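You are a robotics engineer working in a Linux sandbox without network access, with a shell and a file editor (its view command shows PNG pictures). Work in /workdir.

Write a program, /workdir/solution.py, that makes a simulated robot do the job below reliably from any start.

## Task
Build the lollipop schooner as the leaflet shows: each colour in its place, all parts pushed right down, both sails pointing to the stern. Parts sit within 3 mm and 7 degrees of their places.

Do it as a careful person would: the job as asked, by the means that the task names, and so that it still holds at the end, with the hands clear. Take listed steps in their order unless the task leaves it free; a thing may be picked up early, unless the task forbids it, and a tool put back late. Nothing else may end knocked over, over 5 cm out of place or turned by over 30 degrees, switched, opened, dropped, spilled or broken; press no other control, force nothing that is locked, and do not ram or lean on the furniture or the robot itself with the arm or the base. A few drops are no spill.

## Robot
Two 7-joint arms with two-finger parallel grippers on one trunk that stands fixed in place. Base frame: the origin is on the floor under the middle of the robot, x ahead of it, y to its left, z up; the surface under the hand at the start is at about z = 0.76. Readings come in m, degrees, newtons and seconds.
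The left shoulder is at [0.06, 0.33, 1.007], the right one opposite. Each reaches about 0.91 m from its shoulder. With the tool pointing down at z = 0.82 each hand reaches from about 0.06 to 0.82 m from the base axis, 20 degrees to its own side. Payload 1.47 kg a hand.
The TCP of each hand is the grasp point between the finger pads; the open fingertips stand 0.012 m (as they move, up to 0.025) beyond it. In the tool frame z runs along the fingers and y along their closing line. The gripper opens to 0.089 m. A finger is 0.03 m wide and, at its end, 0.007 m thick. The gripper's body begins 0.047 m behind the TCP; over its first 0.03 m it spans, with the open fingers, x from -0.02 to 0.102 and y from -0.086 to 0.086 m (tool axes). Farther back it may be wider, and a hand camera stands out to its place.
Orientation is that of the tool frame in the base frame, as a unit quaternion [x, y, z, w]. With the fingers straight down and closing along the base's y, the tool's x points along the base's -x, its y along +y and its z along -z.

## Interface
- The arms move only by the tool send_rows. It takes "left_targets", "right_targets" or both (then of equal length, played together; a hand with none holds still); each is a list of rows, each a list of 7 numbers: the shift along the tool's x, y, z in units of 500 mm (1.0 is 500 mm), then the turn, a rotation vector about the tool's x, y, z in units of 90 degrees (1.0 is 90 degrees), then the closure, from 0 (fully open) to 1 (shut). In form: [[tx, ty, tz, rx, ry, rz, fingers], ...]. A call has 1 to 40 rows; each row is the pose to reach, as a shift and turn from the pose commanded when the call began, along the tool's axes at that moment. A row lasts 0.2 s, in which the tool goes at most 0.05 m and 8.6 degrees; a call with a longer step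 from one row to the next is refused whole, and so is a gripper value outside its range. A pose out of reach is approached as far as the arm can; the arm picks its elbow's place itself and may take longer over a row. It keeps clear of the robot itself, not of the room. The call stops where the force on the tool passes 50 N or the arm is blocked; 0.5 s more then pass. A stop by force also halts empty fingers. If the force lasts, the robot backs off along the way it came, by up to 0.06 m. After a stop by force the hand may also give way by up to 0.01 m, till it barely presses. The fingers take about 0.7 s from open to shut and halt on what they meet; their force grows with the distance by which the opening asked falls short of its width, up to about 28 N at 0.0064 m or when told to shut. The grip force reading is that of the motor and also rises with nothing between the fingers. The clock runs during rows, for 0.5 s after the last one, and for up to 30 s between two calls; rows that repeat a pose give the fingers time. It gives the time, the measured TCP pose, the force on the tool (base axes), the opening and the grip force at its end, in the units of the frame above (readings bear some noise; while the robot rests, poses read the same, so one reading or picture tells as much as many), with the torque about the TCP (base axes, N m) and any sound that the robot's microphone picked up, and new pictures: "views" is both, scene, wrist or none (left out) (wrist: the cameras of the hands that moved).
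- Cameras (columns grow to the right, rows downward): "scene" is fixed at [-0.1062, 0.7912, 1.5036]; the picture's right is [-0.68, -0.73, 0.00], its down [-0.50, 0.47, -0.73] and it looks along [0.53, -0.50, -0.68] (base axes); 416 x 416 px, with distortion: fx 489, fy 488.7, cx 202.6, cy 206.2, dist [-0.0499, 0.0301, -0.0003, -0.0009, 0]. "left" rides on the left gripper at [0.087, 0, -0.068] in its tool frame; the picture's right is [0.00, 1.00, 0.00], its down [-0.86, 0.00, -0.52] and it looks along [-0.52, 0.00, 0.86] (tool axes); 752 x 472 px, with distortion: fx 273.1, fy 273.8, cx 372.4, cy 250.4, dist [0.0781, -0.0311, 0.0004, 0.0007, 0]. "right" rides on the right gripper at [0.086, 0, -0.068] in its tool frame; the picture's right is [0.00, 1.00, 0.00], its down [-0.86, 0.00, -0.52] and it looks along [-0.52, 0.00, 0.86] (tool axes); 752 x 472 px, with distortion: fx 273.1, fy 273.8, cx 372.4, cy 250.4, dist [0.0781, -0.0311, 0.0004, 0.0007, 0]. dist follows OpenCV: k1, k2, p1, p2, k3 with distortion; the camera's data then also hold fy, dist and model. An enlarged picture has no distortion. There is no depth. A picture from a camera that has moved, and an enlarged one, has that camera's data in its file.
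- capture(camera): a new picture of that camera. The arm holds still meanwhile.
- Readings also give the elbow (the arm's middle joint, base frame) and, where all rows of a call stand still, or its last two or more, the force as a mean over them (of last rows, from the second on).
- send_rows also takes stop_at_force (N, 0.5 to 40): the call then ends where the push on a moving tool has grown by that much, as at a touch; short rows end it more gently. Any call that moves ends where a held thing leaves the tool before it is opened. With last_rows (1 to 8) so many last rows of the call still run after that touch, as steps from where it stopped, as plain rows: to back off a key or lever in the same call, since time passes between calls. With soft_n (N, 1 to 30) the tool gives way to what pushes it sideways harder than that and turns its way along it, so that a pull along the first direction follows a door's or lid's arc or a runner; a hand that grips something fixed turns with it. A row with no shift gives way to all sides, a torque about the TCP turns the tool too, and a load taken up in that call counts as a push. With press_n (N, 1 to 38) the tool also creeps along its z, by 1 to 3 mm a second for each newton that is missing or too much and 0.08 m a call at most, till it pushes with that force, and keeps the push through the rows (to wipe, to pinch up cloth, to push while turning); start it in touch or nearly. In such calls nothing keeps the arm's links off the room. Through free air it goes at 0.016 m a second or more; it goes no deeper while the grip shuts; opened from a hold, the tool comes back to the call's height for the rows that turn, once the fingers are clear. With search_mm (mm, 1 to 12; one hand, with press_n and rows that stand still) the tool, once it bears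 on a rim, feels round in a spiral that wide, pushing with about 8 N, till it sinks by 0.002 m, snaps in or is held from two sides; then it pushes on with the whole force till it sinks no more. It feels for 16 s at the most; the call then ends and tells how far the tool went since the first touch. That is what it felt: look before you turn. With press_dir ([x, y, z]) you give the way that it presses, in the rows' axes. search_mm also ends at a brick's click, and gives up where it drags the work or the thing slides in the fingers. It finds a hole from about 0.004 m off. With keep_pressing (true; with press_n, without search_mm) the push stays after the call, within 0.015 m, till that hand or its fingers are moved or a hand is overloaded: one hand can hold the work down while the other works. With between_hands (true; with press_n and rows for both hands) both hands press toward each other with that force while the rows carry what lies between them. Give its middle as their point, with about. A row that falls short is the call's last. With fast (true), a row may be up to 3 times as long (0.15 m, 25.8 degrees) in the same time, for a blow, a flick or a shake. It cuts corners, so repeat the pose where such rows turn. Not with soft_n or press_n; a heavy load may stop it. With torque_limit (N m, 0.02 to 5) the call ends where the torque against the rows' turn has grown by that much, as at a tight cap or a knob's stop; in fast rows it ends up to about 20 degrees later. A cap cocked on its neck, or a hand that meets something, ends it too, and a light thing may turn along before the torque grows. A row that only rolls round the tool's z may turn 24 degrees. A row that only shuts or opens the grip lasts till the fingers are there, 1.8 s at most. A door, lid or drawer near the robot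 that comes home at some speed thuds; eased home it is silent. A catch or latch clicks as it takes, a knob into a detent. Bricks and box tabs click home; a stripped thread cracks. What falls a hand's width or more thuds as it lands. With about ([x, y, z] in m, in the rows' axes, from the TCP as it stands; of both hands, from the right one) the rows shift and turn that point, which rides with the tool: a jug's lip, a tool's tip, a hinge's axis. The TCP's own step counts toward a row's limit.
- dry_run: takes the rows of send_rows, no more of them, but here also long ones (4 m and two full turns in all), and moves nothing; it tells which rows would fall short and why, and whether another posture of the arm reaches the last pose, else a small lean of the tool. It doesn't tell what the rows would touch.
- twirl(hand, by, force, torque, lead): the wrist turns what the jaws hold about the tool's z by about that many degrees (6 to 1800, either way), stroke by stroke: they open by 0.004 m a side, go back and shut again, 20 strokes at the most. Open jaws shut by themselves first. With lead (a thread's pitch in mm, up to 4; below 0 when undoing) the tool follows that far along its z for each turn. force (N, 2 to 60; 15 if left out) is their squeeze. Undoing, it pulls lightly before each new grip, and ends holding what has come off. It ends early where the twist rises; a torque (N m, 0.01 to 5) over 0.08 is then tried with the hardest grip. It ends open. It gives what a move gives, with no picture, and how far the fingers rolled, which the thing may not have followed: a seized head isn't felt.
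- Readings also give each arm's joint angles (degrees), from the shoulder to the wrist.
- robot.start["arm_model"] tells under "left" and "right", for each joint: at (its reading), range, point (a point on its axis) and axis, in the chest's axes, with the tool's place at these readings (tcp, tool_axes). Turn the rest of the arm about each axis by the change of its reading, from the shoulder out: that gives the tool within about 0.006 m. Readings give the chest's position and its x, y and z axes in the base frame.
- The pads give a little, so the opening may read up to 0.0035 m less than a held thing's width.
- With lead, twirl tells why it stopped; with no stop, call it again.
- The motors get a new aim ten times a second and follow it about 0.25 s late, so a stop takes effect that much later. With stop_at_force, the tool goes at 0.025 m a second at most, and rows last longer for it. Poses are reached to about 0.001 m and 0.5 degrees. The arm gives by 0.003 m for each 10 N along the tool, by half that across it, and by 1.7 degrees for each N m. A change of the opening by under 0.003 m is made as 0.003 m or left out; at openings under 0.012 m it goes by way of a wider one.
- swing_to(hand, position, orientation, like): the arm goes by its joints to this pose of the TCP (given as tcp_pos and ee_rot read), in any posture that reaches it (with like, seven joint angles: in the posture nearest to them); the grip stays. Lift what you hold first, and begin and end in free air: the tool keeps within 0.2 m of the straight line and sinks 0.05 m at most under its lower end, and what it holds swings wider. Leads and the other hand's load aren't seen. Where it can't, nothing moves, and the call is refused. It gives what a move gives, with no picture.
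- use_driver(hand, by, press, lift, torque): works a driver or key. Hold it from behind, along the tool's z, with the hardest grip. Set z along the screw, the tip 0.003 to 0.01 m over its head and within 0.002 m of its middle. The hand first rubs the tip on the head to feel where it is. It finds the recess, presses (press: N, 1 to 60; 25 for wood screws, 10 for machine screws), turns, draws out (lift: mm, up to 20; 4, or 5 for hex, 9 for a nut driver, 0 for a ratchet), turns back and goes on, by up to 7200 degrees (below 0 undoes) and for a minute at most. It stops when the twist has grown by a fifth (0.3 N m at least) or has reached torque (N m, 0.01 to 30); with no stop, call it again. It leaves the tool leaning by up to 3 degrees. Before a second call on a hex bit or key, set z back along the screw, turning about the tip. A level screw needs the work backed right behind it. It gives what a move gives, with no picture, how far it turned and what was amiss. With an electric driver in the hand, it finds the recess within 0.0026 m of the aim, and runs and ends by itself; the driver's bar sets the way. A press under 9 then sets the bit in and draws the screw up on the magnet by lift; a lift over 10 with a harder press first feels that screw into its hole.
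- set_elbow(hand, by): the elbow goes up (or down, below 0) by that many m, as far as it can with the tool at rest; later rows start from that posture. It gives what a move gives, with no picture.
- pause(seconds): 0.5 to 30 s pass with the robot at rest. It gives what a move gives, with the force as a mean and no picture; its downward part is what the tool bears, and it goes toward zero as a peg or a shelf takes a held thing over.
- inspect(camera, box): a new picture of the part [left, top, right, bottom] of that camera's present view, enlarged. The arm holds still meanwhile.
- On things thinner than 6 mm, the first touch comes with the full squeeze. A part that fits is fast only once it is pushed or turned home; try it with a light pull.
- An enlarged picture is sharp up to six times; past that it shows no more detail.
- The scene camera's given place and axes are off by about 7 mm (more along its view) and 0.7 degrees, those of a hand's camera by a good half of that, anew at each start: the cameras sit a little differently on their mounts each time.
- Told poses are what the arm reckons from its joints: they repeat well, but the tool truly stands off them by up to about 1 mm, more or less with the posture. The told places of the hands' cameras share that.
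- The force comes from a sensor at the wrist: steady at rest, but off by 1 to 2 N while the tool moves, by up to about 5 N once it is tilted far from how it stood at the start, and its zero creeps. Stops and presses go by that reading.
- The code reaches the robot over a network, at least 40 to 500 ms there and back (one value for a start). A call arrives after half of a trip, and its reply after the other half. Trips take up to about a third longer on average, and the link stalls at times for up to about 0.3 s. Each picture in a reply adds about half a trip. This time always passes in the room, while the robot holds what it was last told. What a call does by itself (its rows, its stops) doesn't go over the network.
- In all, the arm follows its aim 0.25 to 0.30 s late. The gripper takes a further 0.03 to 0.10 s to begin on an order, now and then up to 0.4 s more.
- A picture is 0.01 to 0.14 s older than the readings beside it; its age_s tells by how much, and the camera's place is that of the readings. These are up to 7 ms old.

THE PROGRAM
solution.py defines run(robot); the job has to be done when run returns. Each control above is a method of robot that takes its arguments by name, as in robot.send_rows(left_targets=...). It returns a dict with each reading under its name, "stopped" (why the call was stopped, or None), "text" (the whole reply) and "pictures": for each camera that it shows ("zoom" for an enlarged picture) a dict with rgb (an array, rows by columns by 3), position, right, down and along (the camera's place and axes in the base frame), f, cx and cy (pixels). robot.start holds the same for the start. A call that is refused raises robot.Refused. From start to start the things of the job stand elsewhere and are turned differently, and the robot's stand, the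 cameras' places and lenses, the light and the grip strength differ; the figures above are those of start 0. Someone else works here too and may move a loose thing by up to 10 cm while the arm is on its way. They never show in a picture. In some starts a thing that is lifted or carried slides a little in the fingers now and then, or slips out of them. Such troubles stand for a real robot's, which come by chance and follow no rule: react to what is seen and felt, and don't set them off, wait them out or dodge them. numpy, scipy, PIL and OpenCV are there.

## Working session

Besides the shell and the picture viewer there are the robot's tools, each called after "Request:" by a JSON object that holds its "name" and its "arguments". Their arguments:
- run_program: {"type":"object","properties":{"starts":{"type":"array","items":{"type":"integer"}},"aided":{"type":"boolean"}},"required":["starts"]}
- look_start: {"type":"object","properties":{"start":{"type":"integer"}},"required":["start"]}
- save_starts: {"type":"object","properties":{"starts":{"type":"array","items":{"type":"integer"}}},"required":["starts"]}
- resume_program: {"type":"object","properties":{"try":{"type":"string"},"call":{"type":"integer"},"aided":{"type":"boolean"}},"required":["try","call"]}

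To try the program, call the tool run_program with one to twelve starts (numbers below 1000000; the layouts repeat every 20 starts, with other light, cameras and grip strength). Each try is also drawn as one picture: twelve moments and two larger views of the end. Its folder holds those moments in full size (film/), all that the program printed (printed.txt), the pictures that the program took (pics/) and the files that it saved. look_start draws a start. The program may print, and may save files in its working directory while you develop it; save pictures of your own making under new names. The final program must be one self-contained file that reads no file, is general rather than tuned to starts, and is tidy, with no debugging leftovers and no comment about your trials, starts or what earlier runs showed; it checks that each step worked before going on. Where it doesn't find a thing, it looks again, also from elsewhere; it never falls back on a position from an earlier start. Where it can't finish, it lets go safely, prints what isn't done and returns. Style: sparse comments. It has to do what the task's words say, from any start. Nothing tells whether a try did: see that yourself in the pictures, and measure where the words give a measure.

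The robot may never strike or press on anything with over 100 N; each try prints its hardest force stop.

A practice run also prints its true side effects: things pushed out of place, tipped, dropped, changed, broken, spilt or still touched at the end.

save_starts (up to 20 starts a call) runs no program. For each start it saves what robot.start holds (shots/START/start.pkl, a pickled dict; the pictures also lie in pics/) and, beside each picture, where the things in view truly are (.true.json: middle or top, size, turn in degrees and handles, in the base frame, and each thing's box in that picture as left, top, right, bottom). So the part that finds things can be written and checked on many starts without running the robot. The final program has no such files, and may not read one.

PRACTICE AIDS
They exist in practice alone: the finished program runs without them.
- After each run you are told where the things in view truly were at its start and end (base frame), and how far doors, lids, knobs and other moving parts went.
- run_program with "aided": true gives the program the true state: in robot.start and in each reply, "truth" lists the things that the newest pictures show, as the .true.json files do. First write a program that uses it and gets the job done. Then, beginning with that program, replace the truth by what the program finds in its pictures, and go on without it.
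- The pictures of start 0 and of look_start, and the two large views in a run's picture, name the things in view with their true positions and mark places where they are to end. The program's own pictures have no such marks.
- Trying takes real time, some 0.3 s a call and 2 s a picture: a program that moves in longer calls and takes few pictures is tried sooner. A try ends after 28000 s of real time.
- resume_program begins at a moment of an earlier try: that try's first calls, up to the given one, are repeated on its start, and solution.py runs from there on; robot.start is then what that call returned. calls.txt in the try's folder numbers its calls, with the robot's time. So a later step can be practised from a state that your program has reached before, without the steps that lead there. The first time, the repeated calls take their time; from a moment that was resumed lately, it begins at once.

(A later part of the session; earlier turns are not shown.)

```bash
cd /workdir && cat src/d_vision.py src/f_arm.py
```

```text
# ---------------------------------------------------------------- pictures

# Colour; then, in hundredths, a weight and the means, spreads and correlations of log(R/G), log(B/G) and log(brightness).
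PALETTE = [
    (RED, 47, 113, -18, 539, 28, 8, 15, -60, -37, 17), (RED, 33, 147, -26, 511, 14, 13, 23, 35, -26, -10),
    (RED, 19, 118, -35, 484, 24, 18, 34, 0, -15, 12), (TEAL, 67, -99, 5, 487, 26, 6, 26, -47, -10, -4),
    (TEAL, 25, -88, 5, 544, 28, 6, 13, -40, -1, -9), (TEAL, 7, -57, -8, 429, 23, 11, 29, -72, -4, 9),
    (YELLOW, 40, 36, -140, 530, 9, 32, 16, -55, -51, 4), (YELLOW, 39, 47, -128, 480, 9, 34, 25, -47, -43, 3),
    (YELLOW, 21, 10, -97, 554, 11, 49, 6, -77, -32, 19), (BLUE, 54, -55, 38, 506, 14, 8, 25, -68, 14, -41),
    (BLUE, 25, -53, 22, 556, 15, 13, 6, -70, 6, -14), (BLUE, 21, -29, 28, 429, 19, 14, 34, -89, -22, 21),
    (WHITE, 67, 6, -7, 545, 6, 7, 13, -71, -57, 54), (WHITE, 25, 12, -13, 510, 6, 7, 20, -57, -10, 10),
    (WHITE, 9, 24, -27, 469, 8, 10, 25, -63, -7, 7), (BROWN, 67, 64, -66, 483, 10, 16, 36, -50, -62, 2),
    (BROWN, 28, 42, -32, 494, 17, 15, 35, -90, -66, 51), (BROWN, 5, 28, -59, 555, 14, 17, 6, -77, -19, 3),
    (WOOD, 70, 29, -52, 524, 6, 9, 19, -73, -35, 22), (WOOD, 25, 13, -38, 551, 9, 12, 8, -74, -39, 25),
    (WOOD, 5, 34, -48, 439, 14, 22, 31, -87, 36, -48), (NAVY, 55, 5, 24, 437, 15, 25, 60, -86, -77, 60),
    (NAVY, 26, 36, -18, 432, 8, 9, 32, -25, -68, -2), (NAVY, 19, -40, 73, 442, 16, 7, 14, -84, -43, 37),
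    (DARK, 55, 11, -8, 380, 7, 7, 72, -34, -20, -19), (DARK, 31, 50, -70, 384, 9, 17, 36, -51, -48, 2),
    (DARK, 13, 43, 1, 281, 36, 39, 37, -66, 26, -13), (CLOTH, 86, -108, 64, 480, 16, 6, 27, -17, -24, -36),
    (CLOTH, 11, -102, 57, 531, 15, 9, 14, -11, 15, -43), (CLOTH, 3, -15, 23, 437, 28, 30, 75, -87, 53, -70)]


def colour_table():
    """For each RGB cell, how likely each colour is."""
    c = np.log(np.indices((64, 64, 64)).reshape(3, -1).T * 4 + 8.0)
    features = np.column_stack([c[:, 0] - c[:, 1], c[:, 2] - c[:, 1], c.max(1)])
    table = np.zeros((len(c), CLOTH + 1), np.float32)
    table[:, ANY] = 0.01
    for colour, *numbers in PALETTE:
        weight, mean, sigma, (xy, xz, yz) = np.split(np.array(numbers) / 100, [1, 4, 7])
        C = np.array([[1, xy, xz], [xy, 1, yz], [xz, yz, 1]]) * np.outer(sigma, sigma) * 1.2
        d = features - mean
        table[:, colour] += weight * (1 + (d @ inv(C) * d).sum(1) / 8) ** -5.5 / np.sqrt(np.linalg.det(C)) / 16
    return table / table.sum(1, keepdims=True)


COLOURS = colour_table()


def camera_pose(picture):
    axes = np.column_stack([picture['right'], picture['down'], picture['along']])
    return pose(picture['position'], Rotation.from_matrix(axes).as_matrix())


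def lens_of(picture):
    """Camera matrix and distortion."""
    f, fy = picture['f'], picture.get('fy', picture['f'])
    K = np.array([[f, 0, picture['cx'] - 0.5], [0, fy, picture['cy'] - 0.5], [0, 0, 1]])
    return K, np.array(picture.get('dist', np.zeros(5)), float)


def sample(image, uv):
    shape, count = uv.shape[:-1], uv.size // 2
    uv = np.resize(uv.astype(np.float32), (count // 1000 + 1, 1000, 2))
    values = cv2.remap(image, uv, None, cv2.INTER_LINEAR, borderMode=cv2.BORDER_REPLICATE)
    return values.reshape(-1, *image.shape[2:])[:count].reshape(shape + image.shape[2:])


class Camera:
    """A pinhole camera that sees a little less than the real one, and the robot's parts before it."""

    def __init__(self, picture, T, hands=()):
        self.T, self.hands = T, list(hands)
        K, dist = lens_of(picture)
        self.f, self.centre = K.diagonal()[:2] * (1.05 if dist.any() else 1), K[:2, 2]
        self.size = np.array(np.shape(picture['rgb'])[1::-1])

    @property
    def eye(self):
        return self.T[:3, 3]

    def project(self, points):
        """Pixels of world points, and their depths."""
        v = (points - self.eye) @ self.T[:3, :3]
        return v[..., :2] / np.maximum(v[..., 2:], 1e-3) * self.f + self.centre, v[..., 2]

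    def rays(self, uv):
        p = (np.reshape(uv, (-1, 2)) - self.centre) / self.f
        return unit(np.column_stack([p, np.ones(len(p))])) @ self.T[:3, :3].T

    def inside(self, uv, margin=2):
        return ((uv > margin) & (uv < self.size - 1 - margin)).all(-1)

    def cast(self, rays, things):
        """Distance, colour and index of the thing that each ray meets."""
        far, colour, which = np.full(len(rays), 9.0), np.zeros(len(rays), int), np.full(len(rays), -1)
        for i, thing in enumerate(list(things) + self.hands):
            which[thing.cast(self.eye, rays, far, colour)] = i
        return far, colour, which

    def sees(self, points, things, margin=25):
        """Which of the points are in the picture and not hidden."""
        uv, depth = self.project(points)
        far = self.cast(unit(points - self.eye), things)[0]
        return self.inside(uv, margin) & (depth > 0.04) & (far > norm(points - self.eye, axis=1) - 2 * MM)


class View(Camera):
    def __init__(self, picture, T, hands, arm):
        super().__init__(picture, T, hands)
        self.arm = arm
        K, dist = lens_of(picture)
        plain = np.vstack([np.column_stack([np.diag(self.f), self.centre]), Z])
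        maps = cv2.initUndistortRectifyMap(K, dist, None, plain, self.size.tolist(), cv2.CV_32FC1)
        rgb = cv2.remap(np.asarray(picture['rgb'], np.float32), *maps, cv2.INTER_CUBIC, borderMode=cv2.BORDER_REPLICATE)
        self.rgb = cv2.GaussianBlur(rgb, (0, 0), 0.6)

    def cells(self, rgb):
        """Rows of COLOURS, once the camera's colour cast is taken out."""
        c = np.clip(np.maximum(rgb * self.arm.balance, 4 * rgb - 765), 0, 255).astype(np.int32) >> 2
        return (c[..., 0] << 12) + (c[..., 1] << 6) + c[..., 2]


def outline(thing, view, scene, count=260):
    """The thing's visible colour edges: points in its frame, picture normals, the colours either side and the outer side."""
    E = thing.shape.edges
    to_eye = unit(apply(inv(thing.T), view.eye) - E[:, :3])
    a, b = (E[:, 6:9] * to_eye).sum(1), (E[:, 9:] * to_eye).sum(1)
    E = E[np.maximum(a, b) > 0]
    a, b = a[np.maximum(a, b) > 0], b[np.maximum(a, b) > 0]
    E = E[(a * b < 0) | ((E[:, 6:9] * E[:, 9:]).sum(1) < 0.6)]
    points = apply(thing.T, E[:, :3])
    uv, depth = view.project(points)
    along = view.project(points + 1e-4 * E[:, 3:6] @ thing.T[:3, :3].T)[0] - uv
    ok = view.inside(uv, 4) & (depth > 0.02)
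    if not ok.any():
        return np.zeros((0, 3)), None, None, None
    E, points, uv, normal = E[ok], points[ok], uv[ok], unit(along[ok])[:, ::-1] * [1, -1]
    k = thin_out(uv, 2.0)
    E, points, uv, normal = E[k], points[k], uv[k], normal[k]
    reach = norm(points - view.eye, axis=1)
    things = [thing] + [t for t in scene if t is not thing]
    offsets = np.array([-1.6, -0.4, 0.4, 1.6])[:, None, None]
    far, colour, which = (v.reshape(4, -1) for v in view.cast(view.rays(uv + offsets * normal), things))
    own = (which == 0) & (np.abs(far - reach) < 0.004)
    hidden = (which > 0) & (far < reach - 0.001)
    ok = ((own[1] | own[2]) & ~hidden.any(0) & (colour[1] != colour[2])
          & (colour[0] == colour[1]) & (colour[2] == colour[3]))
    k = np.flatnonzero(ok)
    k = k[np.unique(np.linspace(0, len(k) - 1, min(count, len(k))).astype(int))]
    return E[k, :3], normal[k], colour[1:3, k].T, 1.0 * (which[1, k] == 0) - (which[2, k] == 0)


def edge_candidates(view, uv, normal, colours, reach):
    """For each search line, the offsets (px) and merits of the three likeliest edges."""
    s = np.arange(-reach - 3, reach + 4)
    line = uv[:, None] + s[None, :, None] * normal[:, None]
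    side = normal[:, None, ::-1] * [1, -1]
    rgb = (sample(view.rgb, line) + sample(view.rgb, line + side) + sample(view.rgb, line - side)) / 3
    slope = norm(rgb[:, 2:] - rgb[:, :-2], axis=2)
    before, here, after = slope[:, 1:-3], slope[:, 2:-2], slope[:, 3:-1]
    offset = s[3:-3] + np.clip(0.5 * (after - before) / np.maximum(2 * here - before - after, 1e-3), -0.5, 0.5)
    cells = view.cells(rgb)
    A, B = (COLOURS[cells, colours[:, k, None]] * (colours[:, k, None] != ANY) for k in (0, 1))

    def match(mine, theirs, known, a, b):
        mine, theirs = np.maximum(mine[:, a], mine[:, b]), np.minimum(theirs[:, a], theirs[:, b])
        return 0.1 + 0.9 * np.maximum(mine, (1 - theirs) * np.where(known, 0.35, 1)[:, None])

    merit = match(A, B, colours[:, 0] != ANY, np.s_[:-6], np.s_[1:-5])
    merit *= match(B, A, colours[:, 1] != ANY, np.s_[6:], np.s_[5:-1])
    contrast = here / (rgb[:, 3:-3].max(2) + 40)
    merit *= (here >= before) * (here > after) * contrast ** 2 / (contrast ** 2 + 0.1 ** 2) * view.inside(line[:, 3:-3])
    best = np.argsort(-merit, axis=1)[:, :3]
    return np.take_along_axis(offset, best, 1), np.take_along_axis(merit, best, 1)


def spread(shift, degrees, axes=np.eye(3), lever=(0, 0, 0)):
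    """Information matrix of a pose known to `shift` mm and `degrees` in these axes, at `lever` from its middle."""
    sigma = np.r_[np.broadcast_to(shift, 3) * MM, np.radians(np.broadcast_to(degrees, 3))]
    A = np.eye(6)
    A[:3, 3:] = np.cross(lever, np.eye(3))
    A = np.kron(np.eye(2), axes[:3, :3].T) @ A
    return A.T @ np.diag(sigma ** -2.0) @ A


def fit(priors, views, scene, ranges=(4, 2, 1), mounts=None, steady=False):
    """Moves the things (keys of `priors`) till their edges meet those in the views.

    Unless `steady`, all views but the first may shift a little as well. So may the cameras on the arms in `mounts`.
    Outlines may look a little too wide or narrow. Sets each thing's count of search lines and the share that found support.
    """
    things, arms = list(priors), list(mounts or {})
    loose = [] if steady else list(views[1:])
    movers = things + loose
    slack = [spread(0.6, 0.08) if view.arm is views[0].arm else spread(1.5, 0.2) for view in loose]
    prior = block_diag(*priors.values(), *slack, *[mounts[arm] for arm in arms], np.eye(len(things)) / (0.25 * MM) ** 2)
    for i, thing in enumerate(things if len(views) == 1 else []):
        sight = unit(thing.middle - views[0].eye)
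        prior[6 * i:6 * i + 3, 6 * i:6 * i + 3] += np.outer(sight, sight) / (0.2 * MM) ** 2
    scene = things + [t for t in scene if t not in priors]
    total = np.zeros(len(prior))
    for span in ranges:
        rows = [(np.zeros((1, len(prior))), np.zeros((1, 3)), np.zeros((1, 3)), np.ones(1), np.full(1, -1))]
        for (v, view), (i, thing) in itertools.product(enumerate(views), enumerate(things)):
            points, normal, colours, outward = outline(thing, view, scene)
            if len(points) < 6:
                continue
            points = apply(thing.T, points)
            uv, depth = view.project(points)
            g = np.stack([((view.project(points + 1e-4 * e)[0] - uv) * normal).sum(1) / 1e-4 for e in np.eye(3)], 1)
            J = np.zeros((len(points), len(movers) + len(arms), 6))
            J[:, i] = np.hstack([g, np.cross(points - thing.middle, g)])
            own = -np.hstack([g, np.cross(points - view.eye, g)])
            if view in loose:
                J[:, len(things) + v - 1] = own
            if view.arm in arms:
                J[:, len(movers) + arms.index(view.arm)] = own @ np.kron(np.eye(2), view.T[:3, :3])
            reach = int(np.clip(span * MM * view.f[0] / np.median(depth), 3, 45))
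            offsets, merits = edge_candidates(view, uv, normal, colours, reach)
            swell = np.outer(outward * view.f[0] / depth, np.eye(len(things))[i])
            rows.append((np.hstack([J.reshape(len(J), -1), swell]), offsets, merits, np.full(len(J), reach), np.full(len(J), i)))
        J, offsets, merits, reach, owner = (np.concatenate(c) for c in zip(*rows))
        step = np.zeros(len(prior))
        for share in (0.6, 0.6, 0.45, 0.3, 0.3, 0.2, 0.15, 0.1):
            sigma = np.maximum(share * reach, 0.9)
            w = merits * np.exp(-0.5 * ((offsets - (J @ step)[:, None]) / sigma[:, None]) ** 2)
            held = w.sum(1) / (w.sum(1) + 0.12)
            aim = (w * offsets).sum(1) / (w.sum(1) + 1e-9)
            weight = held / (4 * sigma)
            H = J.T @ (J * weight[:, None]) + prior
            step = np.linalg.solve(H, J.T @ (weight * aim) - prior @ total)
        total[:-len(things)] += step[:-len(things)]
        steps = [twist(s) for s in step[:-len(things)].reshape(-1, 6)]
        for mover, D in zip(movers, steps):
            mover.T = about(mover.middle if mover in things else mover.eye, D) @ mover.T
        for arm, D in zip(arms, steps[len(movers):]):
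            arm.mount = arm.mount @ D
            for view in views:
                view.T = view.T @ D if view.arm is arm else view.T
    for i, thing in enumerate(things):
        thing.lines = int((owner == i).sum())
        thing.support = held[owner == i].sum() / max(thing.lines, 1)


# ---------------------------------------------------------------- arms

SPAN, BALL = 0.0888, 26 * MM
LINK_RADII = np.array([0.085, 0.08, 0.08, 0.09, 0.065, 0.06, 0.06, 0.06, 0.07, 0.055])
MARGIN = 0.012


class Arm:
    def __init__(self, robot, side, room):
        self.robot, self.side, self.room = robot, side, room
        start = robot.start
        self.chain = Chain(start['arm_model'][side], pose(start['chest position'], np.transpose(start['chest axes'])))
        self.other = self.load = self.grip = self.pinch = None
        self.berth = 3.2
        self.foot = Thing('stand', pose(self.chain.shoulder), Shape([Piece(rod(100, -300, 0, sides=12), ANY, True)], 60))
        self.realm = Thing('stand', self.foot.T, Shape([Piece(rod(120, -300, 330, sides=12), ANY, True)], 60))
        self.read(start)
        self.closure = float(np.clip(1 - self.width / SPAN, 0, 1))
        self.lens = start['pictures'][side]
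        self.told_mount = self.mount = inv(self.T) @ camera_pose(self.lens)
        self.balance = np.ones(3, np.float32)

    def read(self, reply, expected=None):
        told = pose(reply[self.side + '_tcp_pos'], Rotation.from_quat(reply[self.side + '_ee_rot']).as_matrix())
        as_expected = expected is not None and np.less(gap(told, expected), (1.5 * MM, 0.4)).all()
        self.T = expected if as_expected else told
        self.q = np.radians(reply[self.side + '_joint angles'])
        self.width = reply[self.side + '_gripper_width']
        self.force, self.squeeze = np.array(reply[self.side + '_ft_force']), reply[self.side + '_finger_force']
        self.carry()

    def carry(self):
        if self.load:
            self.load.T = self.T @ self.grip

    def hold(self, thing):
        self.load, self.grip = thing, thing and inv(self.T) @ thing.T

    # -------- what is in the way

    def links(self, points, axes):
        """Centres of the balls that cover the arm."""
        shoulder, upper, wrist = points[:, 1], points[:, 2], points[:, 5]
        forearm = [wrist - d * self.chain.signs[4] * axes[:, 4] for d in (0.32, 0.24, 0.16, 0.08)]
        return np.stack([shoulder, (shoulder + upper) / 2, upper, points[:, 3], *forearm, wrist, points[:, 6]], 1)
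< truncated lines 282-298 >
...things if t is not self.load] + self.other.body() + [self.foot, self.other.foot]

    def clearance(self, q, things):
        T = self.chain.forward(q)[0]
        gaps = [self.room.clearance(self.hand().shape, T, things), self.link_clearance(q, things)]
        if self.load:
            gaps.append(self.room.clearance(self.load.shape, T @ self.grip, things))
        return np.min(gaps, 0)

    def posture(self, T, things, through=(), near=None):
        """A posture at T from which the poses `through` can be reached in straight lines, and its cost."""
        Q, cost = self.chain.postures(T)
        if near is not None:
            cost = cost + ((Q - near) ** 2) @ [0.12, 0.1, 0.12, 0.1, 0.12, 0.1, 0.03]
        order = np.argsort(cost)[:60]
        if len(order):
            order = order[self.link_clearance(Q[order], things) > MARGIN + 3 * MM][:24:2]
        if len(order):
            Q, cost = Q[order], cost[order]
            for target in through:
                ends, ok = self.chain.track(np.tile(target, (len(Q), 1, 1)), Q)
                ok &= self.link_clearance(ends, things) > MARGIN / 2
                cost = cost + np.where(ok, np.maximum(0, self.chain.strain(ends) - self.chain.strain(Q)), np.inf)
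            if np.isfinite(cost.min()):
                return Q[cost.argmin()], cost.min()
        return (None, np.inf) if near is None else self.posture(T, things, through)

    def passable(self, a, b, things, choosy):
        """Whether the way between two postures has room, the more the farther it is from its ends."""
        T = self.chain.forward(np.linspace(a, b, 9))[0]
        if choosy and self.load and T[:, 0, 3].min() < min(self.room.front + 0.04, T[0, 0, 3] - 0.01, T[-1, 0, 3] - 0.01):
            return False
        length = norm(np.diff(apply(T, [[0, 0, 0.12], [0.11, 0, -0.08], [0, 0, -0.25]]), axis=0), axis=2).max(1).sum()
        share = np.linspace(0, 1, int(length / 0.015) + 2)
        gaps = self.clearance(a + share[:, None] * (b - a), things)
        first, last = gaps[[0, -1]] - 0.2 * np.abs(gaps[[0, -1]])
        quick, slow = (np.minimum(first + slope * share * length, last + slope * (1 - share) * length)
                       for slope in (0.15, 0.04 if choosy else 0.015))
        return (gaps >= np.minimum(quick, np.clip(slow, MARGIN / (2 if choosy else 3), MARGIN))).all()

    def waypoints(self, goal, things, count=90):
        """Postures straight over and behind both ends of a move, and random ones with room round them."""
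        ends = self.chain.forward([self.q, goal])[0]
        exits = np.array([shifted(T, d * way) for T in ends for way in (Z, -T[:3, 2]) for d in (0.04, 0.08, 0.13, 0.19)])
        share = np.clip(RNG.uniform(-0.3, 1.3, (count, 1)), 0, 1)
        seeds = self.q + share * (goal - self.q) + RNG.normal(size=(count, 7)) * (0.08 + 1.2 * share * (1 - share))
        poses = self.chain.forward(seeds)[0]
        shifts = RNG.random((count, 1)) * (ends[0, :3, 3] + share * (ends[1] - ends[0])[:3, 3] - poses[:, :3, 3])
        shifts += RNG.uniform(0.03, 0.28, (count, 1)) * (Z + 0.35 * RNG.normal(size=(count, 3)))
        Q = self.chain.track(np.vstack([exits, moved(poses, shifts)]), np.vstack([np.repeat([self.q, goal], 8, 0), seeds]))[0]
        need = np.where(np.arange(len(Q)) < len(exits), 0.8 * self.clearance([self.q, goal], things).min(), np.inf)
        return Q[np.isfinite(self.chain.strain(Q)) & (self.clearance(Q, things) > np.clip(need, 2 * MM, 1.3 * MARGIN))]

    def route(self, goal):
        """Postures that lead to the goal past everything; a load is kept over the table if it can be."""
        things = self.obstacles()
        if self.clearance([goal], things)[0] <= 0:
            return []
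        if self.passable(self.q, goal, things, True):
            return [goal]
        for choosy in (True, False):
            nodes = np.vstack([self.q, goal, self.waypoints(goal, things)])
            marks = np.hstack([self.chain.forward(nodes)[0][:, :3, 3], 0.08 * nodes])
            lengths, known = norm(marks - marks[:, None], axis=2) ** 1.5 + 0.02, set()
            lengths[0, 1] = 0.01
            for _ in range(120):
                before, path = dijkstra(lengths, indices=0, return_predecessors=True)[1], [1]
                while path[0] > 0:
                    path.insert(0, before[path[0]])
                if path[0] < 0:
                    break
                for i, j in set(zip(path, path[1:])) - known:
                    if not self.passable(nodes[i], nodes[j], things, choosy):
                        lengths[i, j] = lengths[j, i] = np.inf
                        break
                    known.add((i, j))
                else:
                    return nodes[path[1:]]
        return []

    # -------- moves

    def rows(self, poses, **options):
        """Sends the poses as rows; returns why the call was stopped, if it was."""
        steps = [inv(self.T) @ T for T in poses]
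        rows = [[*(D[:3, 3] / 0.5).tolist(), *(rotvec(D[:3, :3]) * 2 / np.pi).tolist(), self.closure] for D in steps]
        reply = self.robot.send_rows(**{self.side + '_targets': rows}, **options)
        self.read(reply, None if reply['stopped'] or 'press_n' in options else poses[-1])
        return reply['stopped']

    def line(self, *stops, step=0.02, **options):
        poses = []
        for a, b in zip((self.T,) + stops, stops):
            shift, degrees = gap(a, b)
            count = int(max(shift / step, degrees / 6, degrees * 0.001 / step)) + 1
            poses += [blend(a, b, k / count) for k in range(1, count + 1)]
        poses.append(stops[-1])
        for k in range(0, len(poses), 40):
            stopped = self.rows(poses[k:k + 40], **options)
            if stopped:
                return stopped
        return None

    def open(self, width):
        closure = float(np.clip(1 - width / SPAN, 0, 1))
        change = abs(closure - self.closure) * SPAN
        if 0.4 * MM < change < 3.2 * MM:
            self.open(width + 7 * MM)
        if change > 0.4 * MM:
            self.closure = closure
            if self.rows([self.T]):
                self.rows([self.T])

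    def shut(self, width):
        """Grips something this wide: a lollipop's ball gently, all else firmly."""
        self.open(width - 2.8 * MM if width == BALL else 0)
        if not self.grasps(width):
            self.rows([self.T] * 3)
        return self.grasps(width)

    def grasps(self, width):
        return max(width - 4 * MM, 0.2 * width) < self.width < width + 2.5 * MM and self.squeeze > 1

    def swing(self, q, splits=0):
        """Goes straight through joint space, in pieces that the robot takes no detour for; says whether it got there."""
        poses = self.chain.forward(np.linspace(self.q, q, 15))[0]
        T, track = poses[-1], poses[:, :3, 3]
        sag = min(track[0, 2], track[-1, 2]) - track[:, 2].min()
        bow = norm(track - np.linspace(track[0], track[-1], 15), axis=1).max()
        if splits < 4 and (np.abs(q - self.q).max() > (1.0 if self.load else 2.2) or sag > 0.035 or bow > 0.15):
            return self.swing((self.q + q) / 2, splits + 1) and self.swing(q, splits + 1)
        try:
            reply = self.robot.swing_to(hand=self.side, position=T[:3, 3].tolist(), like=np.degrees(q).tolist(),
                                        orientation=Rotation.from_matrix(T[:3, :3]).as_quat().tolist())
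        except self.robot.Refused:
            if splits < 4:
                return self.swing((self.q + q) / 2, splits + 2) and self.swing(q, splits + 2)
            self.line(*poses[2::2], step=0.005, stop_at_force=8)
            return np.less(gap(self.T, T), (0.01, 3)).all() and np.abs(q - self.q).max() < 0.4
        self.read(reply)
        if reply['stopped']:
            raise Trouble(f'the {self.side} arm was stopped on its way')
        return True

    def back_out(self):
        """Leaves a tight spot by feel, in the direction with the most room; says whether it moved."""
        things = self.obstacles()
        if self.clearance([self.q], things)[0] > 2 * MM:
            return False
        shifts = 0.05 * unit(np.vstack([Z, -self.T[:3, 2], Z + RNG.normal(size=(40, 3))]))
        poses = np.array([shifted(self.T, share * shift) for shift in shifts for share in (0.1, 0.25, 0.5, 0.75, 1)])
        Q, ok = self.chain.track(poses, np.tile(self.q, (len(poses), 1)))
        gaps = np.where(ok, self.clearance(Q, things), -1).reshape(len(shifts), -1)
        best = np.minimum(gaps, 5 * MM).sum(1).argmax()
        return gaps[best, -1] > 3 * MM and not self.line(shifted(self.T, shifts[best]), step=0.005, stop_at_force=5)

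    def reach(self, q):
        """Goes to the posture if there is a clear way. Where the robot balks, the other arm gets a wider berth."""
        path = self.route(q)
        if not len(path) and self.back_out():
            path = self.route(q)
        if all(self.swing(via) for via in path):
            return len(path) > 0
        self.other.berth = min(self.other.berth + 0.4, 5)
        return False

    def travel(self, q):
        """Goes to the posture, with the other arm out of the way if need be."""
        ahead = self.body(q)
        if self.other.clearance([self.other.q], ahead)[0] > MARGIN and self.reach(q):
            return
        for via in (q, (self.q + q) / 2):
            ahead += self.body(via)
            self.dismiss_other(ahead)
            if self.reach(q):
                return
        raise Trouble(f'no clear way for the {self.side} arm')

    def dismiss_other(self, keep_off=()):
        if not self.other.park(keep_off):
            self.park()
            self.other.park(keep_off)

    def bodies(self, poses):
        """The arm as it will stand at these tool poses, going there in straight lines."""
        Q = self.chain.track(np.array(poses), np.tile(self.q, (len(poses), 1)))[0]
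        return [thing for q in Q for thing in self.body(q, self.width + 0.02)]

    def make_room(self, poses):
        ahead = self.bodies(poses)
        if self.other.clearance([self.other.q], ahead)[0] < MARGIN:
            self.other.park(ahead)

    def park(self, keep_off=()):
        """Goes to its own side, high over the table."""
        sign, things = np.sign(self.chain.shoulder[1]), self.obstacles() + list(keep_off)
        away = sign * self.T[1, 3] > 0.48 and self.T[2, 3] > self.room.table + 0.35
        if away and self.clearance([self.q], things)[0] > 1.5 * MARGIN:
            return True
        for places in (((0.36, 0.62, 0.36), (0.36, 0.5, 0.36)), ((0.25, 0.76, 0.4), (0.34, 0.62, 0.5), (0.36, 0.3, 0.46))):
            poses = [frame([x, sign * y, self.room.table + z], -Z, level(a)) for x, y, z in places for a in range(0, 360, 60)]
            options = [self.posture(T, things, near=self.q) for T in poses]
            options = [o for o in options if o[0] is not None and self.clearance([o[0]], things)[0] > 1.3 * MARGIN]
            if any(self.reach(q) for q, _ in sorted(options, key=lambda o: o[1])[:3]):
                return True
        return False

    # -------- pictures

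    def camera(self, T=None):
        T = self.T if T is None else T
        return Camera(self.lens, T @ self.mount, [self.hand(T)] + self.other.body())

    def picture(self, points=None):
        """The whole view, or the part of it that holds the points."""
        if points is None:
            picture = self.robot.capture(camera=self.side)['pictures'][self.side]
        else:
            size, local = self.camera().size, apply(inv(self.T @ self.mount), points)
            local = np.clip(local / np.maximum(local[:, 2:], 1e-3), -1.4, 1.4)
            uv = np.clip(cv2.projectPoints(local, 0 * Z, 0 * Z, *lens_of(self.lens))[0][:, 0], 0, size)
            half = size / 2 * np.clip(((np.ptp(uv, axis=0) + 12) / size).max(), 1 / 6, 1)
            middle = np.clip((uv.min(0) + uv.max(0)) / 2, half, size - half)
            window = np.r_[middle - half, middle + half].astype(int).tolist()
            picture = self.robot.inspect(camera=self.side, box=window)['pictures']['zoom']
        self.T = camera_pose(picture) @ inv(self.told_mount)
        self.carry()
        return View(picture, self.T @ self.mount, [self.hand()] + self.other.body(), self)

    def viewpoints(self, target, distances, penalty):
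        """Costs and tool poses for seeing the target, cheapest first; `penalty` rates directions from it to the camera."""
        options = []
        for rise, bearing in itertools.product((20, 32, 45, 58, 72), range(0, 360, 24)):
            way = level(bearing, rise)
            cost = penalty(way)
            for roll, aim in itertools.product(range(0, 360, 45), (-4, 18)) if cost < 6 else []:
                C = frame(target, -way, -Z) @ turn(Z, roll) @ turn(X, -aim) @ inv(self.mount)
                lean = (angle(C[:3, 2], -Z) / 60) ** 2
                for k, distance in enumerate(distances) if lean < 2 else []:
                    T = shifted(C, way * distance)
                    if 0.25 < norm(T[:3, 3] - 0.25 * T[:3, 2] - self.chain.shoulder) < 0.66:
                        options.append((cost + 0.4 * k + lean + 2 * norm(T[:3, 3] - self.T[:3, 3]), T))
        return sorted(options, key=lambda o: o[0])

    def look_at(self, points, distances, penalty, hiders, keep_off=()):
        """Brings the camera to where it sees the points, if it can."""
        target, things = points.mean(0), self.obstacles() + list(keep_off)
        options = self.viewpoints(target, distances, penalty)

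        def hidden(T):
            return 8 * (1 - self.camera(T).sees(points, hiders).mean())

        for _ in range(4):
            away, lowest, best = self.camera().eye - target, 12, None
            if 0.8 * min(distances) < norm(away) < 1.1 * max(distances) and self.clearance([self.q], things)[0] > MARGIN:
                lowest, best = min((lowest, best), (penalty(unit(away)) + hidden(self.T), self.q), key=lambda o: o[0])
            for k in range(0, len(options), 60):
                batch = [o for o in options[k:k + 60] if o[0] < lowest]
                if not batch:
                    break
                gaps = self.room.clearance(self.hand().shape, np.array([T for _, T in batch]), things)
                for (cost, T), room in zip(batch, gaps):
                    if room > 0.018 and len(self.chain.postures(T, 15)[0]) and (cost := cost + hidden(T)) < lowest:
                        q, strain = self.posture(T, things, near=self.q)
                        if cost + 0.5 * strain < lowest:
                            lowest, best = cost + 0.5 * strain, q
            if best is None or best is self.q or self.reach(best):
                return best is not None
            barred = self.chain.forward(best)[0][0]
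            options = [o for o in options if norm((backed(o[1], 0.1) - backed(barred, 0.1))[:3, 3]) > 0.14]
        return False
```

```bash
cd /workdir && cat src/i_plan.py; awk 'length>130 {print FILENAME": "FNR": "length}' src/[a-y]_*.py; cat src/st.py
```

```text
# ---------------------------------------------------------------- choosing how to hold a part

# Closing direction; width, middle and reach of the faces gripped, and spacing of the pinches (mm); a cost.
PATCHES = {
    'rudder': [(Y, 14, (-6, 0, 8), 19, 3, 0), (Y, 6, (-29, 0, -24), 14, 3, 0.6),
               (X, 38, (-6, 0, 8), 8, 2, 0.3), (X, 24, (-29, 0, -30), 8, 2, 0)],
    'cabin': [(Y, 42, (0, 0, 24), 27, 4, 0), (X, 54, (0, 0, 24), 21, 4, 0.3)],
    'lifebuoy': [(level(a), 40, (0, 0, 0), 5, 3, 0) for a in range(0, 90, 15)] + [(Z, 12, (15, 0, 0), 6, 4, 1.5)],
    'mast': [(Y, 10, (0, 0, 97), 52, 6, 0), (Y, 16, (0, 0, 22), 22, 5, 0)],
    'lollipop': [(level(90, rise), 26, (0, 0, 0), 3, 3, rise / 40 - 1.5) for rise in (0, 25, 50)],
    'sail': [(Y, 3.4, (-40, 0, 42), 42, 6, 0), (Y, 18, (0, 0, 25), 25, 5, 0.3), (Z, 50, (0, 0, 25), 9, 3, 1.5)],
    'pennant': [(level(a), 14, (0, 0, 10), 10, 3, abs(a - 90) / 100) for a in (60, 90, 120)]
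    + [(Y, 2, (-23, 0, 10), 16, 3, 0.8), (Z, 21, (0, 0, 10.5), 7, 3, 1)]}
GAPE, STANDOFF = 10 * MM, 0.055

Pinches = collections.namedtuple('Pinches', 'tools widths costs families')
Choice = collections.namedtuple('Choice', 'cost arm width tool poses')


def symmetries(kind):
    """The turns that leave the part looking the same."""
    count = 24 if SHAPES[kind].round else {'cabin': 2, 'lifebuoy': 4}.get(kind, 1)
    turns = [turn(Z, 360 * k / count) for k in range(count)]
    return np.array(turns + [T @ turn(X, 180) for T in turns if kind == 'lifebuoy'])


def nearest_like(kind, goal, T):
    """The pose that is as good as `goal` and turned least from T."""
    if SHAPES[kind].round:
        return frame(goal[:3, 3], goal[:3, 2], T[:3, 1])
    return min(goal @ symmetries(kind), key=lambda G: gap(G, T)[1])


@functools.cache
def pinches_of(kind):
    """Tool poses, in the part's frame, at which the pads get a good hold on it."""
    def plane(half, spacing):
        count = int(half / spacing)
        return spacing * MM * np.mgrid[-count:count + 1, 0:1, -count:count + 1].reshape(3, -1).T

    shape, rows = SHAPES[kind], []
    surface = np.vstack([shape.skin[:, :3], shape.cloud])
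    margin = (5 if shape.round else 1.5) * MM
    for number, (closing, width, middle, reach, spacing, cost) in enumerate(PATCHES[kind.split()[-1]]):
        base, width = frame(np.array(middle) * MM, X if closing[2] else -Z, closing), width * MM
        patch, spots = plane(reach, max(1, spacing - 3)), plane(1.2 * reach + 15, spacing) + MM * Z
        patch = patch[np.max([shape.distance(apply(base, patch + s * Y * width / 2), 0.01) for s in (-1, 1)], 0) < 0.35 * MM]
        proud = apply(inv(base), surface)
        proud = proud[np.abs(np.abs(proud[:, 1]) - width / 2 - 0.0117) < 0.011] * [1, 0, 1]
        proud = proud[thin_out(proud, 1.5 * MM)]
        for degrees in range(0, 181 if shape.round and not closing[2] else 360, 15):
            R = turn(Y, degrees)
            inner, outer = (points @ R[:3, :3] - spots[:, None] for points in (patch, proud))
            clash = ((np.abs(outer[..., 0]) < 0.0155 + margin) & (outer[..., 2] < margin)).any(1)
            covered = (np.abs(inner[..., 0]) < 0.0138) & (np.abs(inner[..., 2] + 0.0195) < 0.018) & ~clash[:, None]
            for k in np.flatnonzero(covered.any(1)):
                points = inner[k, covered[k]]
                size, (x, _, z), contact = norm(points.std(0)) / MM, points.mean(0), apply(base, patch[covered[k]].mean(0))
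                if size > 2.1 and z > -0.022 and (abs(x) < 0.005 or (abs(x) < 0.011 and z > -0.009)):
                    price = cost + 7 / size ** 2 + 15 * abs(x) - 1.5 * MM / z + 8 * norm(contact[:2])
                    rows += [(base @ R @ pose(spots[k] - tip_reach(width) * Z) @ turn(Z, flip), width, price,
                              (number, degrees, flip, contact[2] // 0.025)) for flip in (0, 180)]
    tools, widths, costs, families = map(np.array, zip(*rows))
    return Pinches(tools, widths, costs, np.unique(families, axis=0, return_inverse=True)[1].ravel())


def pinch_of(arm):
    return Pinches(inv(arm.grip)[None], np.array([arm.pinch]), np.zeros(1), np.zeros(1, int))


def fingertips(width):
    return np.array(box((-0.0155, 0.0155), width / 2 * np.array([-1, -1, 1, 1]) + [-0.007, 0, 0, 0.007], (tip_reach(width),)))


class Site:
    """A pose at which a hand is to take or leave a part, and what each pinch would cost there.

    The part comes or goes over a vertical stretch `lift`, or more if clutter is near. It may be let go up to `slack` too high.
    """

    def __init__(self, arms, part, T, pinches, lift, slack=None, margin=2 * MM):
        self.arms, self.room, self.pinches, self.lift, self.margin = arms, arms[0].room, pinches, lift, margin
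        while 0 < self.lift < 0.13 and self.room.clearance(part.shape, shifted(T, self.lift * Z)[None], [])[0] < 4 * MM:
            self.lift += 0.01
        self.gape = 5 * margin
        self.things = [t for t in self.room.things if t is not part]
        self.part, self.leaving = Thing(part.kind, T), slack is not None
        self.poses = poses = T @ symmetries(part.kind) @ pinches.tools[:, None]
        tilt = angle(poses[..., :3, 2], -Z)
        cost = np.where(tilt < 100, (tilt / 65) ** 2, np.inf)
        for D in (inv(mishap) @ poses for mishap in self.room.mishaps):
            cost += 2.5 * np.exp(-(norm(D[..., :3, 3], axis=2) / 0.02) ** 2 - 4 * (4 - np.trace(D, 0, 2, 3)))
        relief = Relief(self.room, self.things, T[:3, 3], 0.26)
        for width in np.unique(pinches.widths):
            k = np.isfinite(cost) & (pinches.widths == width)[:, None]
            tips = np.vstack([fingertips(width), fingertips(width + self.gape)])
            short = np.maximum(0, 0.9 * margin - relief.height_over(apply(poses[k], tips)).min(1))
            cost[k] += np.where(short > (slack or 1.5 * MM), np.inf, 60 * short)
            poses[k] = moved(poses[k], short[:, None] * Z)
        k = np.isfinite(cost)
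        keys = np.round(poses[k][:, :3, :3] * 20 + 0.123).reshape(-1, 9) @ 41.0 ** np.arange(9)
        self.rough, self.attitude = cost, np.full(cost.shape, -1)
        _, firsts, self.attitude[k] = np.unique(keys, return_index=True, return_inverse=True)
        self.strain = np.array([[0.4 * arm.chain.postures(P, 10)[1].min(initial=np.inf) for P in poses[k][firsts]] + [np.inf]
                                for arm in arms])
        self.tried = np.zeros(self.strain.shape, bool)
        self.extra = np.full(cost.shape, np.nan)
        self.doubt = np.zeros((pinches.families.max() + 1, cost.shape[1]))

    def costs(self):
        extra = np.where(np.isnan(self.extra), self.doubt[self.pinches.families], self.extra)
        return self.rough + self.strain[:, self.attitude] + extra

    def crowding(self, poses, width):
        """What it costs that the hand comes near other things, shut and lifting or open and backing off."""
        shut, wide = hand_shape(round(width, 4)), hand_shape(round(width + self.gape, 4))
        stages = [(wide, -share * STANDOFF * poses[:, :3, 2], 1 + 3 * share) for share in (0, 0.35, 0.7, 1)]
        stages += [(shut, share * self.lift * Z, 1 + share) for share in (0, 0.3, 0.6, 1)]
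        room, things = np.full(len(poses), 0.008), self.things + [self.arms[0].realm, self.arms[0].other.realm]
        for shape, shifts, need in stages:
            k = room >= self.margin
            P = moved(poses, shifts)[k]
            room[k] = np.minimum(room[k], self.room.clearance(shape, P, things, 0.008 * need) / need + 0.5 * MM)
        k = room >= self.margin
        room[k] *= clearance(wide, poses[k], [self.part], 0.002) > 0.0005
        return np.where(room >= self.margin, 0.003 / np.maximum(room, self.margin) - 0.375, np.inf)

    def check(self, a, i, j):
        """The true costs of arms a with pinches i in their symmetric forms j."""
        new, attitudes = np.isnan(self.extra[i, j]), self.attitude[i, j]
        for width in np.unique(self.pinches.widths[i[new]]):
            k = new & (self.pinches.widths[i] == width)
            self.extra[i[k], j[k]] = extra = self.crowding(self.poses[i[k], j[k]], width)
            np.add.at(self.doubt, (self.pinches.families[i[k]], j[k]), np.where(np.isinf(extra), 0.1, 0.15))
        for k in np.flatnonzero(np.isfinite(self.extra[i, j])):
            key = a[k], attitudes[k]
            if not self.tried[key]:
                self.tried[key] = True
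                self.strain[key] = 0.4 * self.approach(self.arms[a[k]], self.poses[i[k], j[k]])[1]
        return self.rough[i, j] + self.strain[a, attitudes] + self.extra[i, j]

    def approach(self, arm, T, near=None):
        """A posture from which the arm can do its straight moves round the tool pose T, and its cost."""
        stops = [backed(T, STANDOFF), T, shifted(T, self.lift * Z)]
        first, *others = stops[::-1] if self.leaving else stops
        return arm.posture(first, self.things + [arm.foot, arm.other.realm], others, near)

    def widest(self, arm):
        """How much the hand can open where it stands."""
        for gape in (GAPE, 0.7 * GAPE):
            if clearance(arm.hand(width=arm.pinch + gape).shape, arm.T[None], self.things)[0] > MM:
                return gape
        return self.gape

    def handy(self, arm):
        """For the one pinch that the arm has: the best posture to begin from."""
        j = np.flatnonzero(np.isfinite(self.costs()[0, 0]))
        costs = self.check(0 * j, 0 * j, j)
        options = [(cost, *self.approach(arm, self.poses[0, k], arm.q)) for cost, k in zip(costs, j) if np.isfinite(cost)]
        return min(options, key=lambda o: o[0] + 0.3 * o[2], default=(0, None))[1]


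def choose(pinches, sites, wanted=25, rounds=30):
    """Ways to serve all the sites with one pinch, cheapest first."""
    arms, found = sites[0].arms, []
    spent = np.zeros((len(arms), len(pinches.costs)))
    for turn_ in range(rounds):
        costs = [site.costs() for site in sites]
        total = spent + pinches.costs + sum(c.min(2) for c in costs) - RNG.gumbel(0, 0.2, spent.shape)
        order = np.argsort(total, axis=None)[:40 + 6 * turn_]
        a, i = np.unravel_index(order[np.isfinite(total.flat[order])], total.shape)
        if not len(i) or (len(found) >= wanted and turn_ > 2):
            break
        variants = [c[a, i].argmin(1) for c in costs]
        total = pinches.costs[i] + sum(site.check(a, i, j) for site, j in zip(sites, variants))
        for k in np.flatnonzero(np.isfinite(total)):
            spent[a[k], pinches.families == pinches.families[i[k]]] += 0.3
            spent[a[k], i[k]] = np.inf
            found.append(Choice(total[k], arms[a[k]], pinches.widths[i[k]], pinches.tools[i[k]],
                                [site.poses[i[k], j[k]] for site, j in zip(sites, variants)]))
    return sorted(found, key=lambda choice: choice.cost)


def varied(choices):
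    """The choices in order of cost, but with like ones put off."""
    counts, ranked = collections.Counter(), []
    for c in choices:
        key = (c.arm.side, c.width, *np.round(c.tool[:3, 2] * 2), *np.round(apply(c.tool, 0.024 * Z) / 0.008))
        ranked.append((c.cost + 1.5 * counts[key], c))
        counts[key] += 1
    return [c for _, c in sorted(ranked, key=lambda o: o[0])]


def reachable(choice, sites):
    return all(site.approach(choice.arm, T)[0] is not None for site, T in zip(sites, choice.poses))


def handover_room(tools, width, held, held_width):
    """How near the taking hand, at each of the tool poses, comes to the giving one."""
    wide, giver = hand_shape(round(width + GAPE, 4)), Thing('hand', held, hand_shape(round(held_width, 4)))
    opened = [Thing('hand', backed(held, d), hand_shape(round(held_width + GAPE, 4))) for d in (0, 0.02)]
    room = clearance(wide, tools, [giver], 0.008)
    for shape, shift, things in ((hand_shape(round(width, 4)), 0, opened), (wide, 0.02, [giver]), (wide, STANDOFF, [giver])):
        k = room > 0
        room[k] = np.minimum(room[k], clearance(shape, moved(tools[k], -shift * tools[k, :3, 2]), things, 0.008))
    return room


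class Handover(Site):
    """The other hand as a site: it holds the part with tool pose `held`. Poses are in the part's frame."""

    def __init__(self, target, giver, held, held_width):
        self.arms, self.pinches, self.held, self.held_width = target.arms, target.pinches, held, held_width
        self.poses, self.margin = symmetries(target.part.kind) @ self.pinches.tools[:, None], target.margin + 0.8 * MM
        apart = angle(self.poses[..., :3, 2], held[:3, 2])
        self.rough = np.where(apart > 55, (apart / 100 - 1) ** 2, np.inf)
        self.strain = np.array([[np.inf if arm is giver else 0] for arm in self.arms])
        self.attitude, self.tried = np.zeros(apart.shape, int), np.ones(self.strain.shape, bool)
        self.extra, self.doubt = np.full(apart.shape, np.nan), np.zeros(target.doubt.shape)

    def crowding(self, poses, width):
        room = handover_room(poses, width, self.held, self.held_width)
        return np.where(room > self.margin, 0.006 / np.maximum(room, MM) - 0.75, np.inf)


def handovers(target, giver, part, held, held_width):
    """Yields choices for the other hand that serve the target, with the postures in which the hands meet."""
    if 'lollipop' in part.kind:  # It breaks between two hands.
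        return
    for choice in choose(target.pinches, [target, Handover(target, giver, held, held_width)], 8, 14)[:8]:
        if postures := reachable(choice, [target]) and meeting(giver, part, held, choice.poses[1]):
            yield choice, postures


def meeting(giver, part, held, tool):
    """Postures in which one arm holds the part out and the other stands ready to take it."""
    taker, room = giver.other, giver.room
    things = [t for t in room.things if t is not part] + [giver.foot, taker.foot]
    a, b = held[:3, 2], tool[:3, 2]
    middle = frame((held[:3, 3] + tool[:3, 3]) / 2, a + b - 0.05 * (held[:3, 0] + tool[:3, 0]), a - b)
    across = unit(taker.chain.shoulder - giver.chain.shoulder)
    options = []
    for _ in range(150):
        spot = RNG.uniform([room.front + 0.09, -0.2, room.table + 0.12], [room.front + 0.2, 0.3, room.table + 0.33])
        spot[0] = max(spot[0], 0.36)
        T = frame(spot, -Z, across) @ twist(np.r_[0, 0, 0, RNG.normal(0, [0.3, 0.4, 0.5])]) @ inv(middle)
        cost = sum(arm.chain.postures(T @ G, 10)[1].min(initial=np.inf) for arm, G in ((giver, held), (taker, tool)))
        options.append((cost + 8 * spot[2], T))
    for cost, T in sorted((o for o in options if np.isfinite(o[0])), key=lambda o: o[0])[:25]:
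        stops = [[T @ G, backed(T @ G, STANDOFF)] for G in (held, tool)]
        if min(room.clearance(hand_shape(0.04), np.concatenate(stops), things, 0.03).min(),
               room.clearance(part.shape, T[None], things, 0.03)[0]) < 0.025:
            continue
        give = giver.posture(stops[0][0], things + [taker.realm], stops[0][1:], giver.q)[0]
        if give is not None:
            take = taker.posture(stops[1][1], things + giver.body(give)[:-1], stops[1][:1], taker.q)[0]
            if take is not None and arms_apart(giver, give, stops[0], take, stops[1]):
                return give, take
    return None


def arms_apart(giver, give, giving, take, taking):
    """Whether each arm keeps off the other's hand while the taker closes in and the giver backs off."""
    taker = giver.other
    giver_at, giver_back = giver.chain.track(np.array(giving), [give] * 2)[0]
    taker_at, taker_back = taker.chain.track(np.array(taking), [take] * 2)[0]
    return all(min(giver.link_clearance([a], taker.body(b))[0], taker.link_clearance([b], giver.body(a))[0]) > MARGIN / 3
               for a, b in ((giver_at, taker_back), (giver_at, taker_at), (giver_back, taker_at)))


def free_space(room, part, poses):
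    """For each pose of the lying part, in what share of the ways it could slide without meeting anything."""
    others = [t for t in room.things if t is not part]
    free, total = np.ones((8, len(poses)), bool), 0
    for distance in (4, 9, 15, 23):
        slid = np.array([moved(poses, MM * (distance * level(a) + 3 * Z)) for a in range(0, 360, 45)])[free]
        on_table = apply(slid, [part.shape.middle])[:, 0, 0] > room.front
        free[free] = (room.clearance(part.shape, slid, others, MM) > 0) & on_table
        total = total + free.mean(0) / 4
    return total


def resting_places(room, part, downs):
    """Poses in which the part touches a free, flat spot with one of its directions `downs` down, the best first."""
    model, centre = Model(part.kind), np.array([room.front + 0.2, part.middle[1] / 2 + 0.05, 0])
    poses = np.array([pose(centre + RNG.uniform(-1, 1, 3) * [0.15, 0.45, 0]) @ turn(Z, RNG.uniform(0, 360))
                      @ aligning(down, -Z) @ pose(-model.centre) for down in RNG.choice(downs, 1500)])
    relief, points = Relief(room, room.things, centre, 0.6), apply(poses, model.rim)
    poses = moved(poses, -relief.height_over(points).min(1)[:, None] * Z)
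    ground = -relief.height_over(round_about(points, 0.008).reshape(len(poses), -1, 3) * [1, 1, 0])
    flat = (np.ptp(ground, axis=1) < MM) & (ground[:, 0] < room.table + 0.012) & (points[..., 0].min(1) > room.front + 0.04)
    poses = poses[flat & (room.depth(points).max(1) < -0.04)][:120]
    merit = free_space(room, part, poses)
    cost = norm(poses[:, :2, 3] - part.middle[:2], axis=1) - 4 * merit - 0.5 * poses[:, 2, 2]
    cost += 12 * np.maximum(room.depth(poses[:, :3, 3]), -0.13)
    return poses[merit > 0.7][np.argsort(cost[merit > 0.7])]


def tools_behind(part, shift):
    """Poses of the shut fingers just behind the part, their costs and the stroke that pushes it by `shift`."""
    hand, centre, heights = hand_shape(0), apply(part.T, Model(part.kind).centre), apply(part.T, part.shape.corners)[:, 2]
    way, rises, tools, costs = unit(shift), np.arange(1, min(np.ptp(heights) / MM - 2, 24), 1.5), [], []
    for rise, aside, lean, yaw in itertools.product(rises, (0, 6, -6), (0, 20), range(0, 360, 90)):
        tip = frame(np.r_[centre[:2], heights.min() + (rise + lean / 8) * MM], -Z, way) @ turn(X, lean)
        tools.append(tip @ pose([aside * MM, 0, -tip_reach(0)]) @ turn(Z, yaw))
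        costs.append(rise / 12 + abs(aside) / 10 + lean / 60 + (yaw % 180) / 200)
    k = clearance(hand, np.array(tools), [part], MM) <= 0
    tools, back = np.array(tools)[k], np.zeros((k.sum(), 1))
    for step in (part.shape.radius + 0.03) / 2 ** np.arange(1, 8):
        back += step * (clearance(hand, moved(tools, -(back + step) * way), [part], 3 * MM) < 2 * MM)[:, None]
    return moved(tools, -(back + step) * way), np.array(costs)[k], shift + 3 * MM * way


def tools_on_top(part, shift):
    """The same for fingers that rest on a lollipop's ball and roll it."""
    upright, tools, costs = frame(part.T[:3, 3], -Z, np.cross(-Z, shift)), [], []
    for lean, tilt, yaw in itertools.product((0, -10, -20), (0, 12, -12), (0, 180)):
        tools.append(upright @ turn(Y, lean) @ turn(X, tilt) @ pose([0.013 - norm(shift), 0, -BALL / 2 - tip_reach(0)]) @ turn(Z, yaw))
        costs.append(abs(lean) / 30 + abs(tilt) / 20)
    return np.array(tools), np.array(costs), 2 * shift


def ways_to_push(arms, part):
    """Yields an arm, its posture, a pose of its fingers at the part, a stroke that takes it into the open and whether it rolls."""
    room, others = arms[0].room, [t for t in arms[0].room.things if t is not part]
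    shifts = np.array([d * MM * level(a) for d in (6, 9, 12, 17, 24, 34, 48, 68) for a in range(0, 360, 15)])
    here = np.tile(part.T, (len(shifts), 1, 1))
    slides = [moved(here, share * shifts + 3 * MM * Z) for share in np.arange(1, 6) / 5]
    clear = np.all([room.clearance(part.shape, poses, others, MM) > 0 for poses in slides], 0)
    clear &= shifts[:, 0] > min(room.front + 0.015 - part.middle[0], -0.1 * MM)
    merit = free_space(room, part, moved(here, shifts)) - 3 * norm(shifts, axis=1) + RNG.normal(0, 0.03, len(shifts))
    options = [(m, shift, False) for m, shift in zip(merit[clear], shifts[clear]) if norm(shift) > 0.01]
    for m, shift in zip(merit[clear], shifts[clear]) if 'lollipop' in part.kind else []:
        if norm(shift) < 0.025 and (along := abs(unit(shift) @ part.T[:3, 2])) < 0.6:
            options.append((m + 0.4 - 0.3 * along, shift, True))
    for _, shift, rolls in sorted(options, key=lambda o: -o[0]):
        tools, costs, stroke = (tools_on_top if rolls else tools_behind)(part, shift)
        gaps = np.full(len(tools), 4 * MM)
        for d in (*np.linspace(0, stroke, 4), 0.025 * Z, 0.05 * Z, stroke + 0.025 * Z, stroke + 0.05 * Z):
            k = gaps > 1.2 * MM
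            gaps[k] = np.minimum(gaps[k], room.clearance(hand_shape(0), moved(tools[k], d), others, 4 * MM))
        k = gaps > 1.2 * MM
        for T in tools[k][np.argsort((costs - gaps / (3 * MM))[k])][:20]:
            things, through = others + [arm.foot for arm in arms], [T, shifted(T, stroke)]
            ways = [(*arm.posture(shifted(T, 0.05 * Z), things + [arm.other.realm], through, arm.q), arm) for arm in arms]
            q, _, arm = min(ways, key=lambda o: o[1])
            if q is not None:
                yield arm, q, T, stroke, rolls
src/i_plan.py: 320: 135
src/i_plan.py: 326: 131
exec(open('/workdir/src/plan0.py').read().split("if __name__=='__main__':\n  for n")[0])
def state(run,k,n):
    B=Builder(Mock(n)); S=pickle.load(open(f'/workdir/runs/{run}/state{k}.pkl','rb')); B.room.things=th=[Thing(*t) for t in S['things']]; B.room.inside,B.room.front=S['inside'],S['front']; B.room.walls=S['walls'].astype(float) if 'walls' in S else np.full((*GRID,4),-1.0); B.room.mishaps=S.get('mishaps',[])
    B.hull=th[0]; B.boards=th[1:3]; B.mounted={p:th[S['mounted'][p.name]] for p in PLACES if p.name in S['mounted']}; B.missing=[Thing(*t) for t in S['missing']]
    for a,d in zip(B.arms,S['arms']): a.__dict__.update(d); a.load=None if d['load'] is None else th[d['load']]; a.robot.q[a.side]=a.q
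    return B
np.set_printoptions(precision=1,suppress=True,linewidth=200)
from PIL import Image
def views_at(run,B,t0,t1):
    d=f'/workdir/runs/{run}'; ts=[float(l.split()[1]) for l in open(d+'/calls.txt') if 'inspect' in l or 'capture' in l]
    fs=sorted((f for f in glob.glob(d+'/pics/*.png') if '/000_' not in f),key=lambda f:int(f.split('/')[-1].split('_')[0])); out=[]
    for t,f in zip(ts,fs):
        if t0<=t<=t1:
            p=json.load(open(f[:-3]+'json')); p['rgb']=np.array(Image.open(f).convert('RGB')); out.append((t,f,p))
    return out
def view(B,p,side):
    a=B.arms[side]; T=camera_pose(p)@inv(a.told_mount); return View(p,T@a.mount,[Thing('hand',T,hand_shape(0.014))],a)
```

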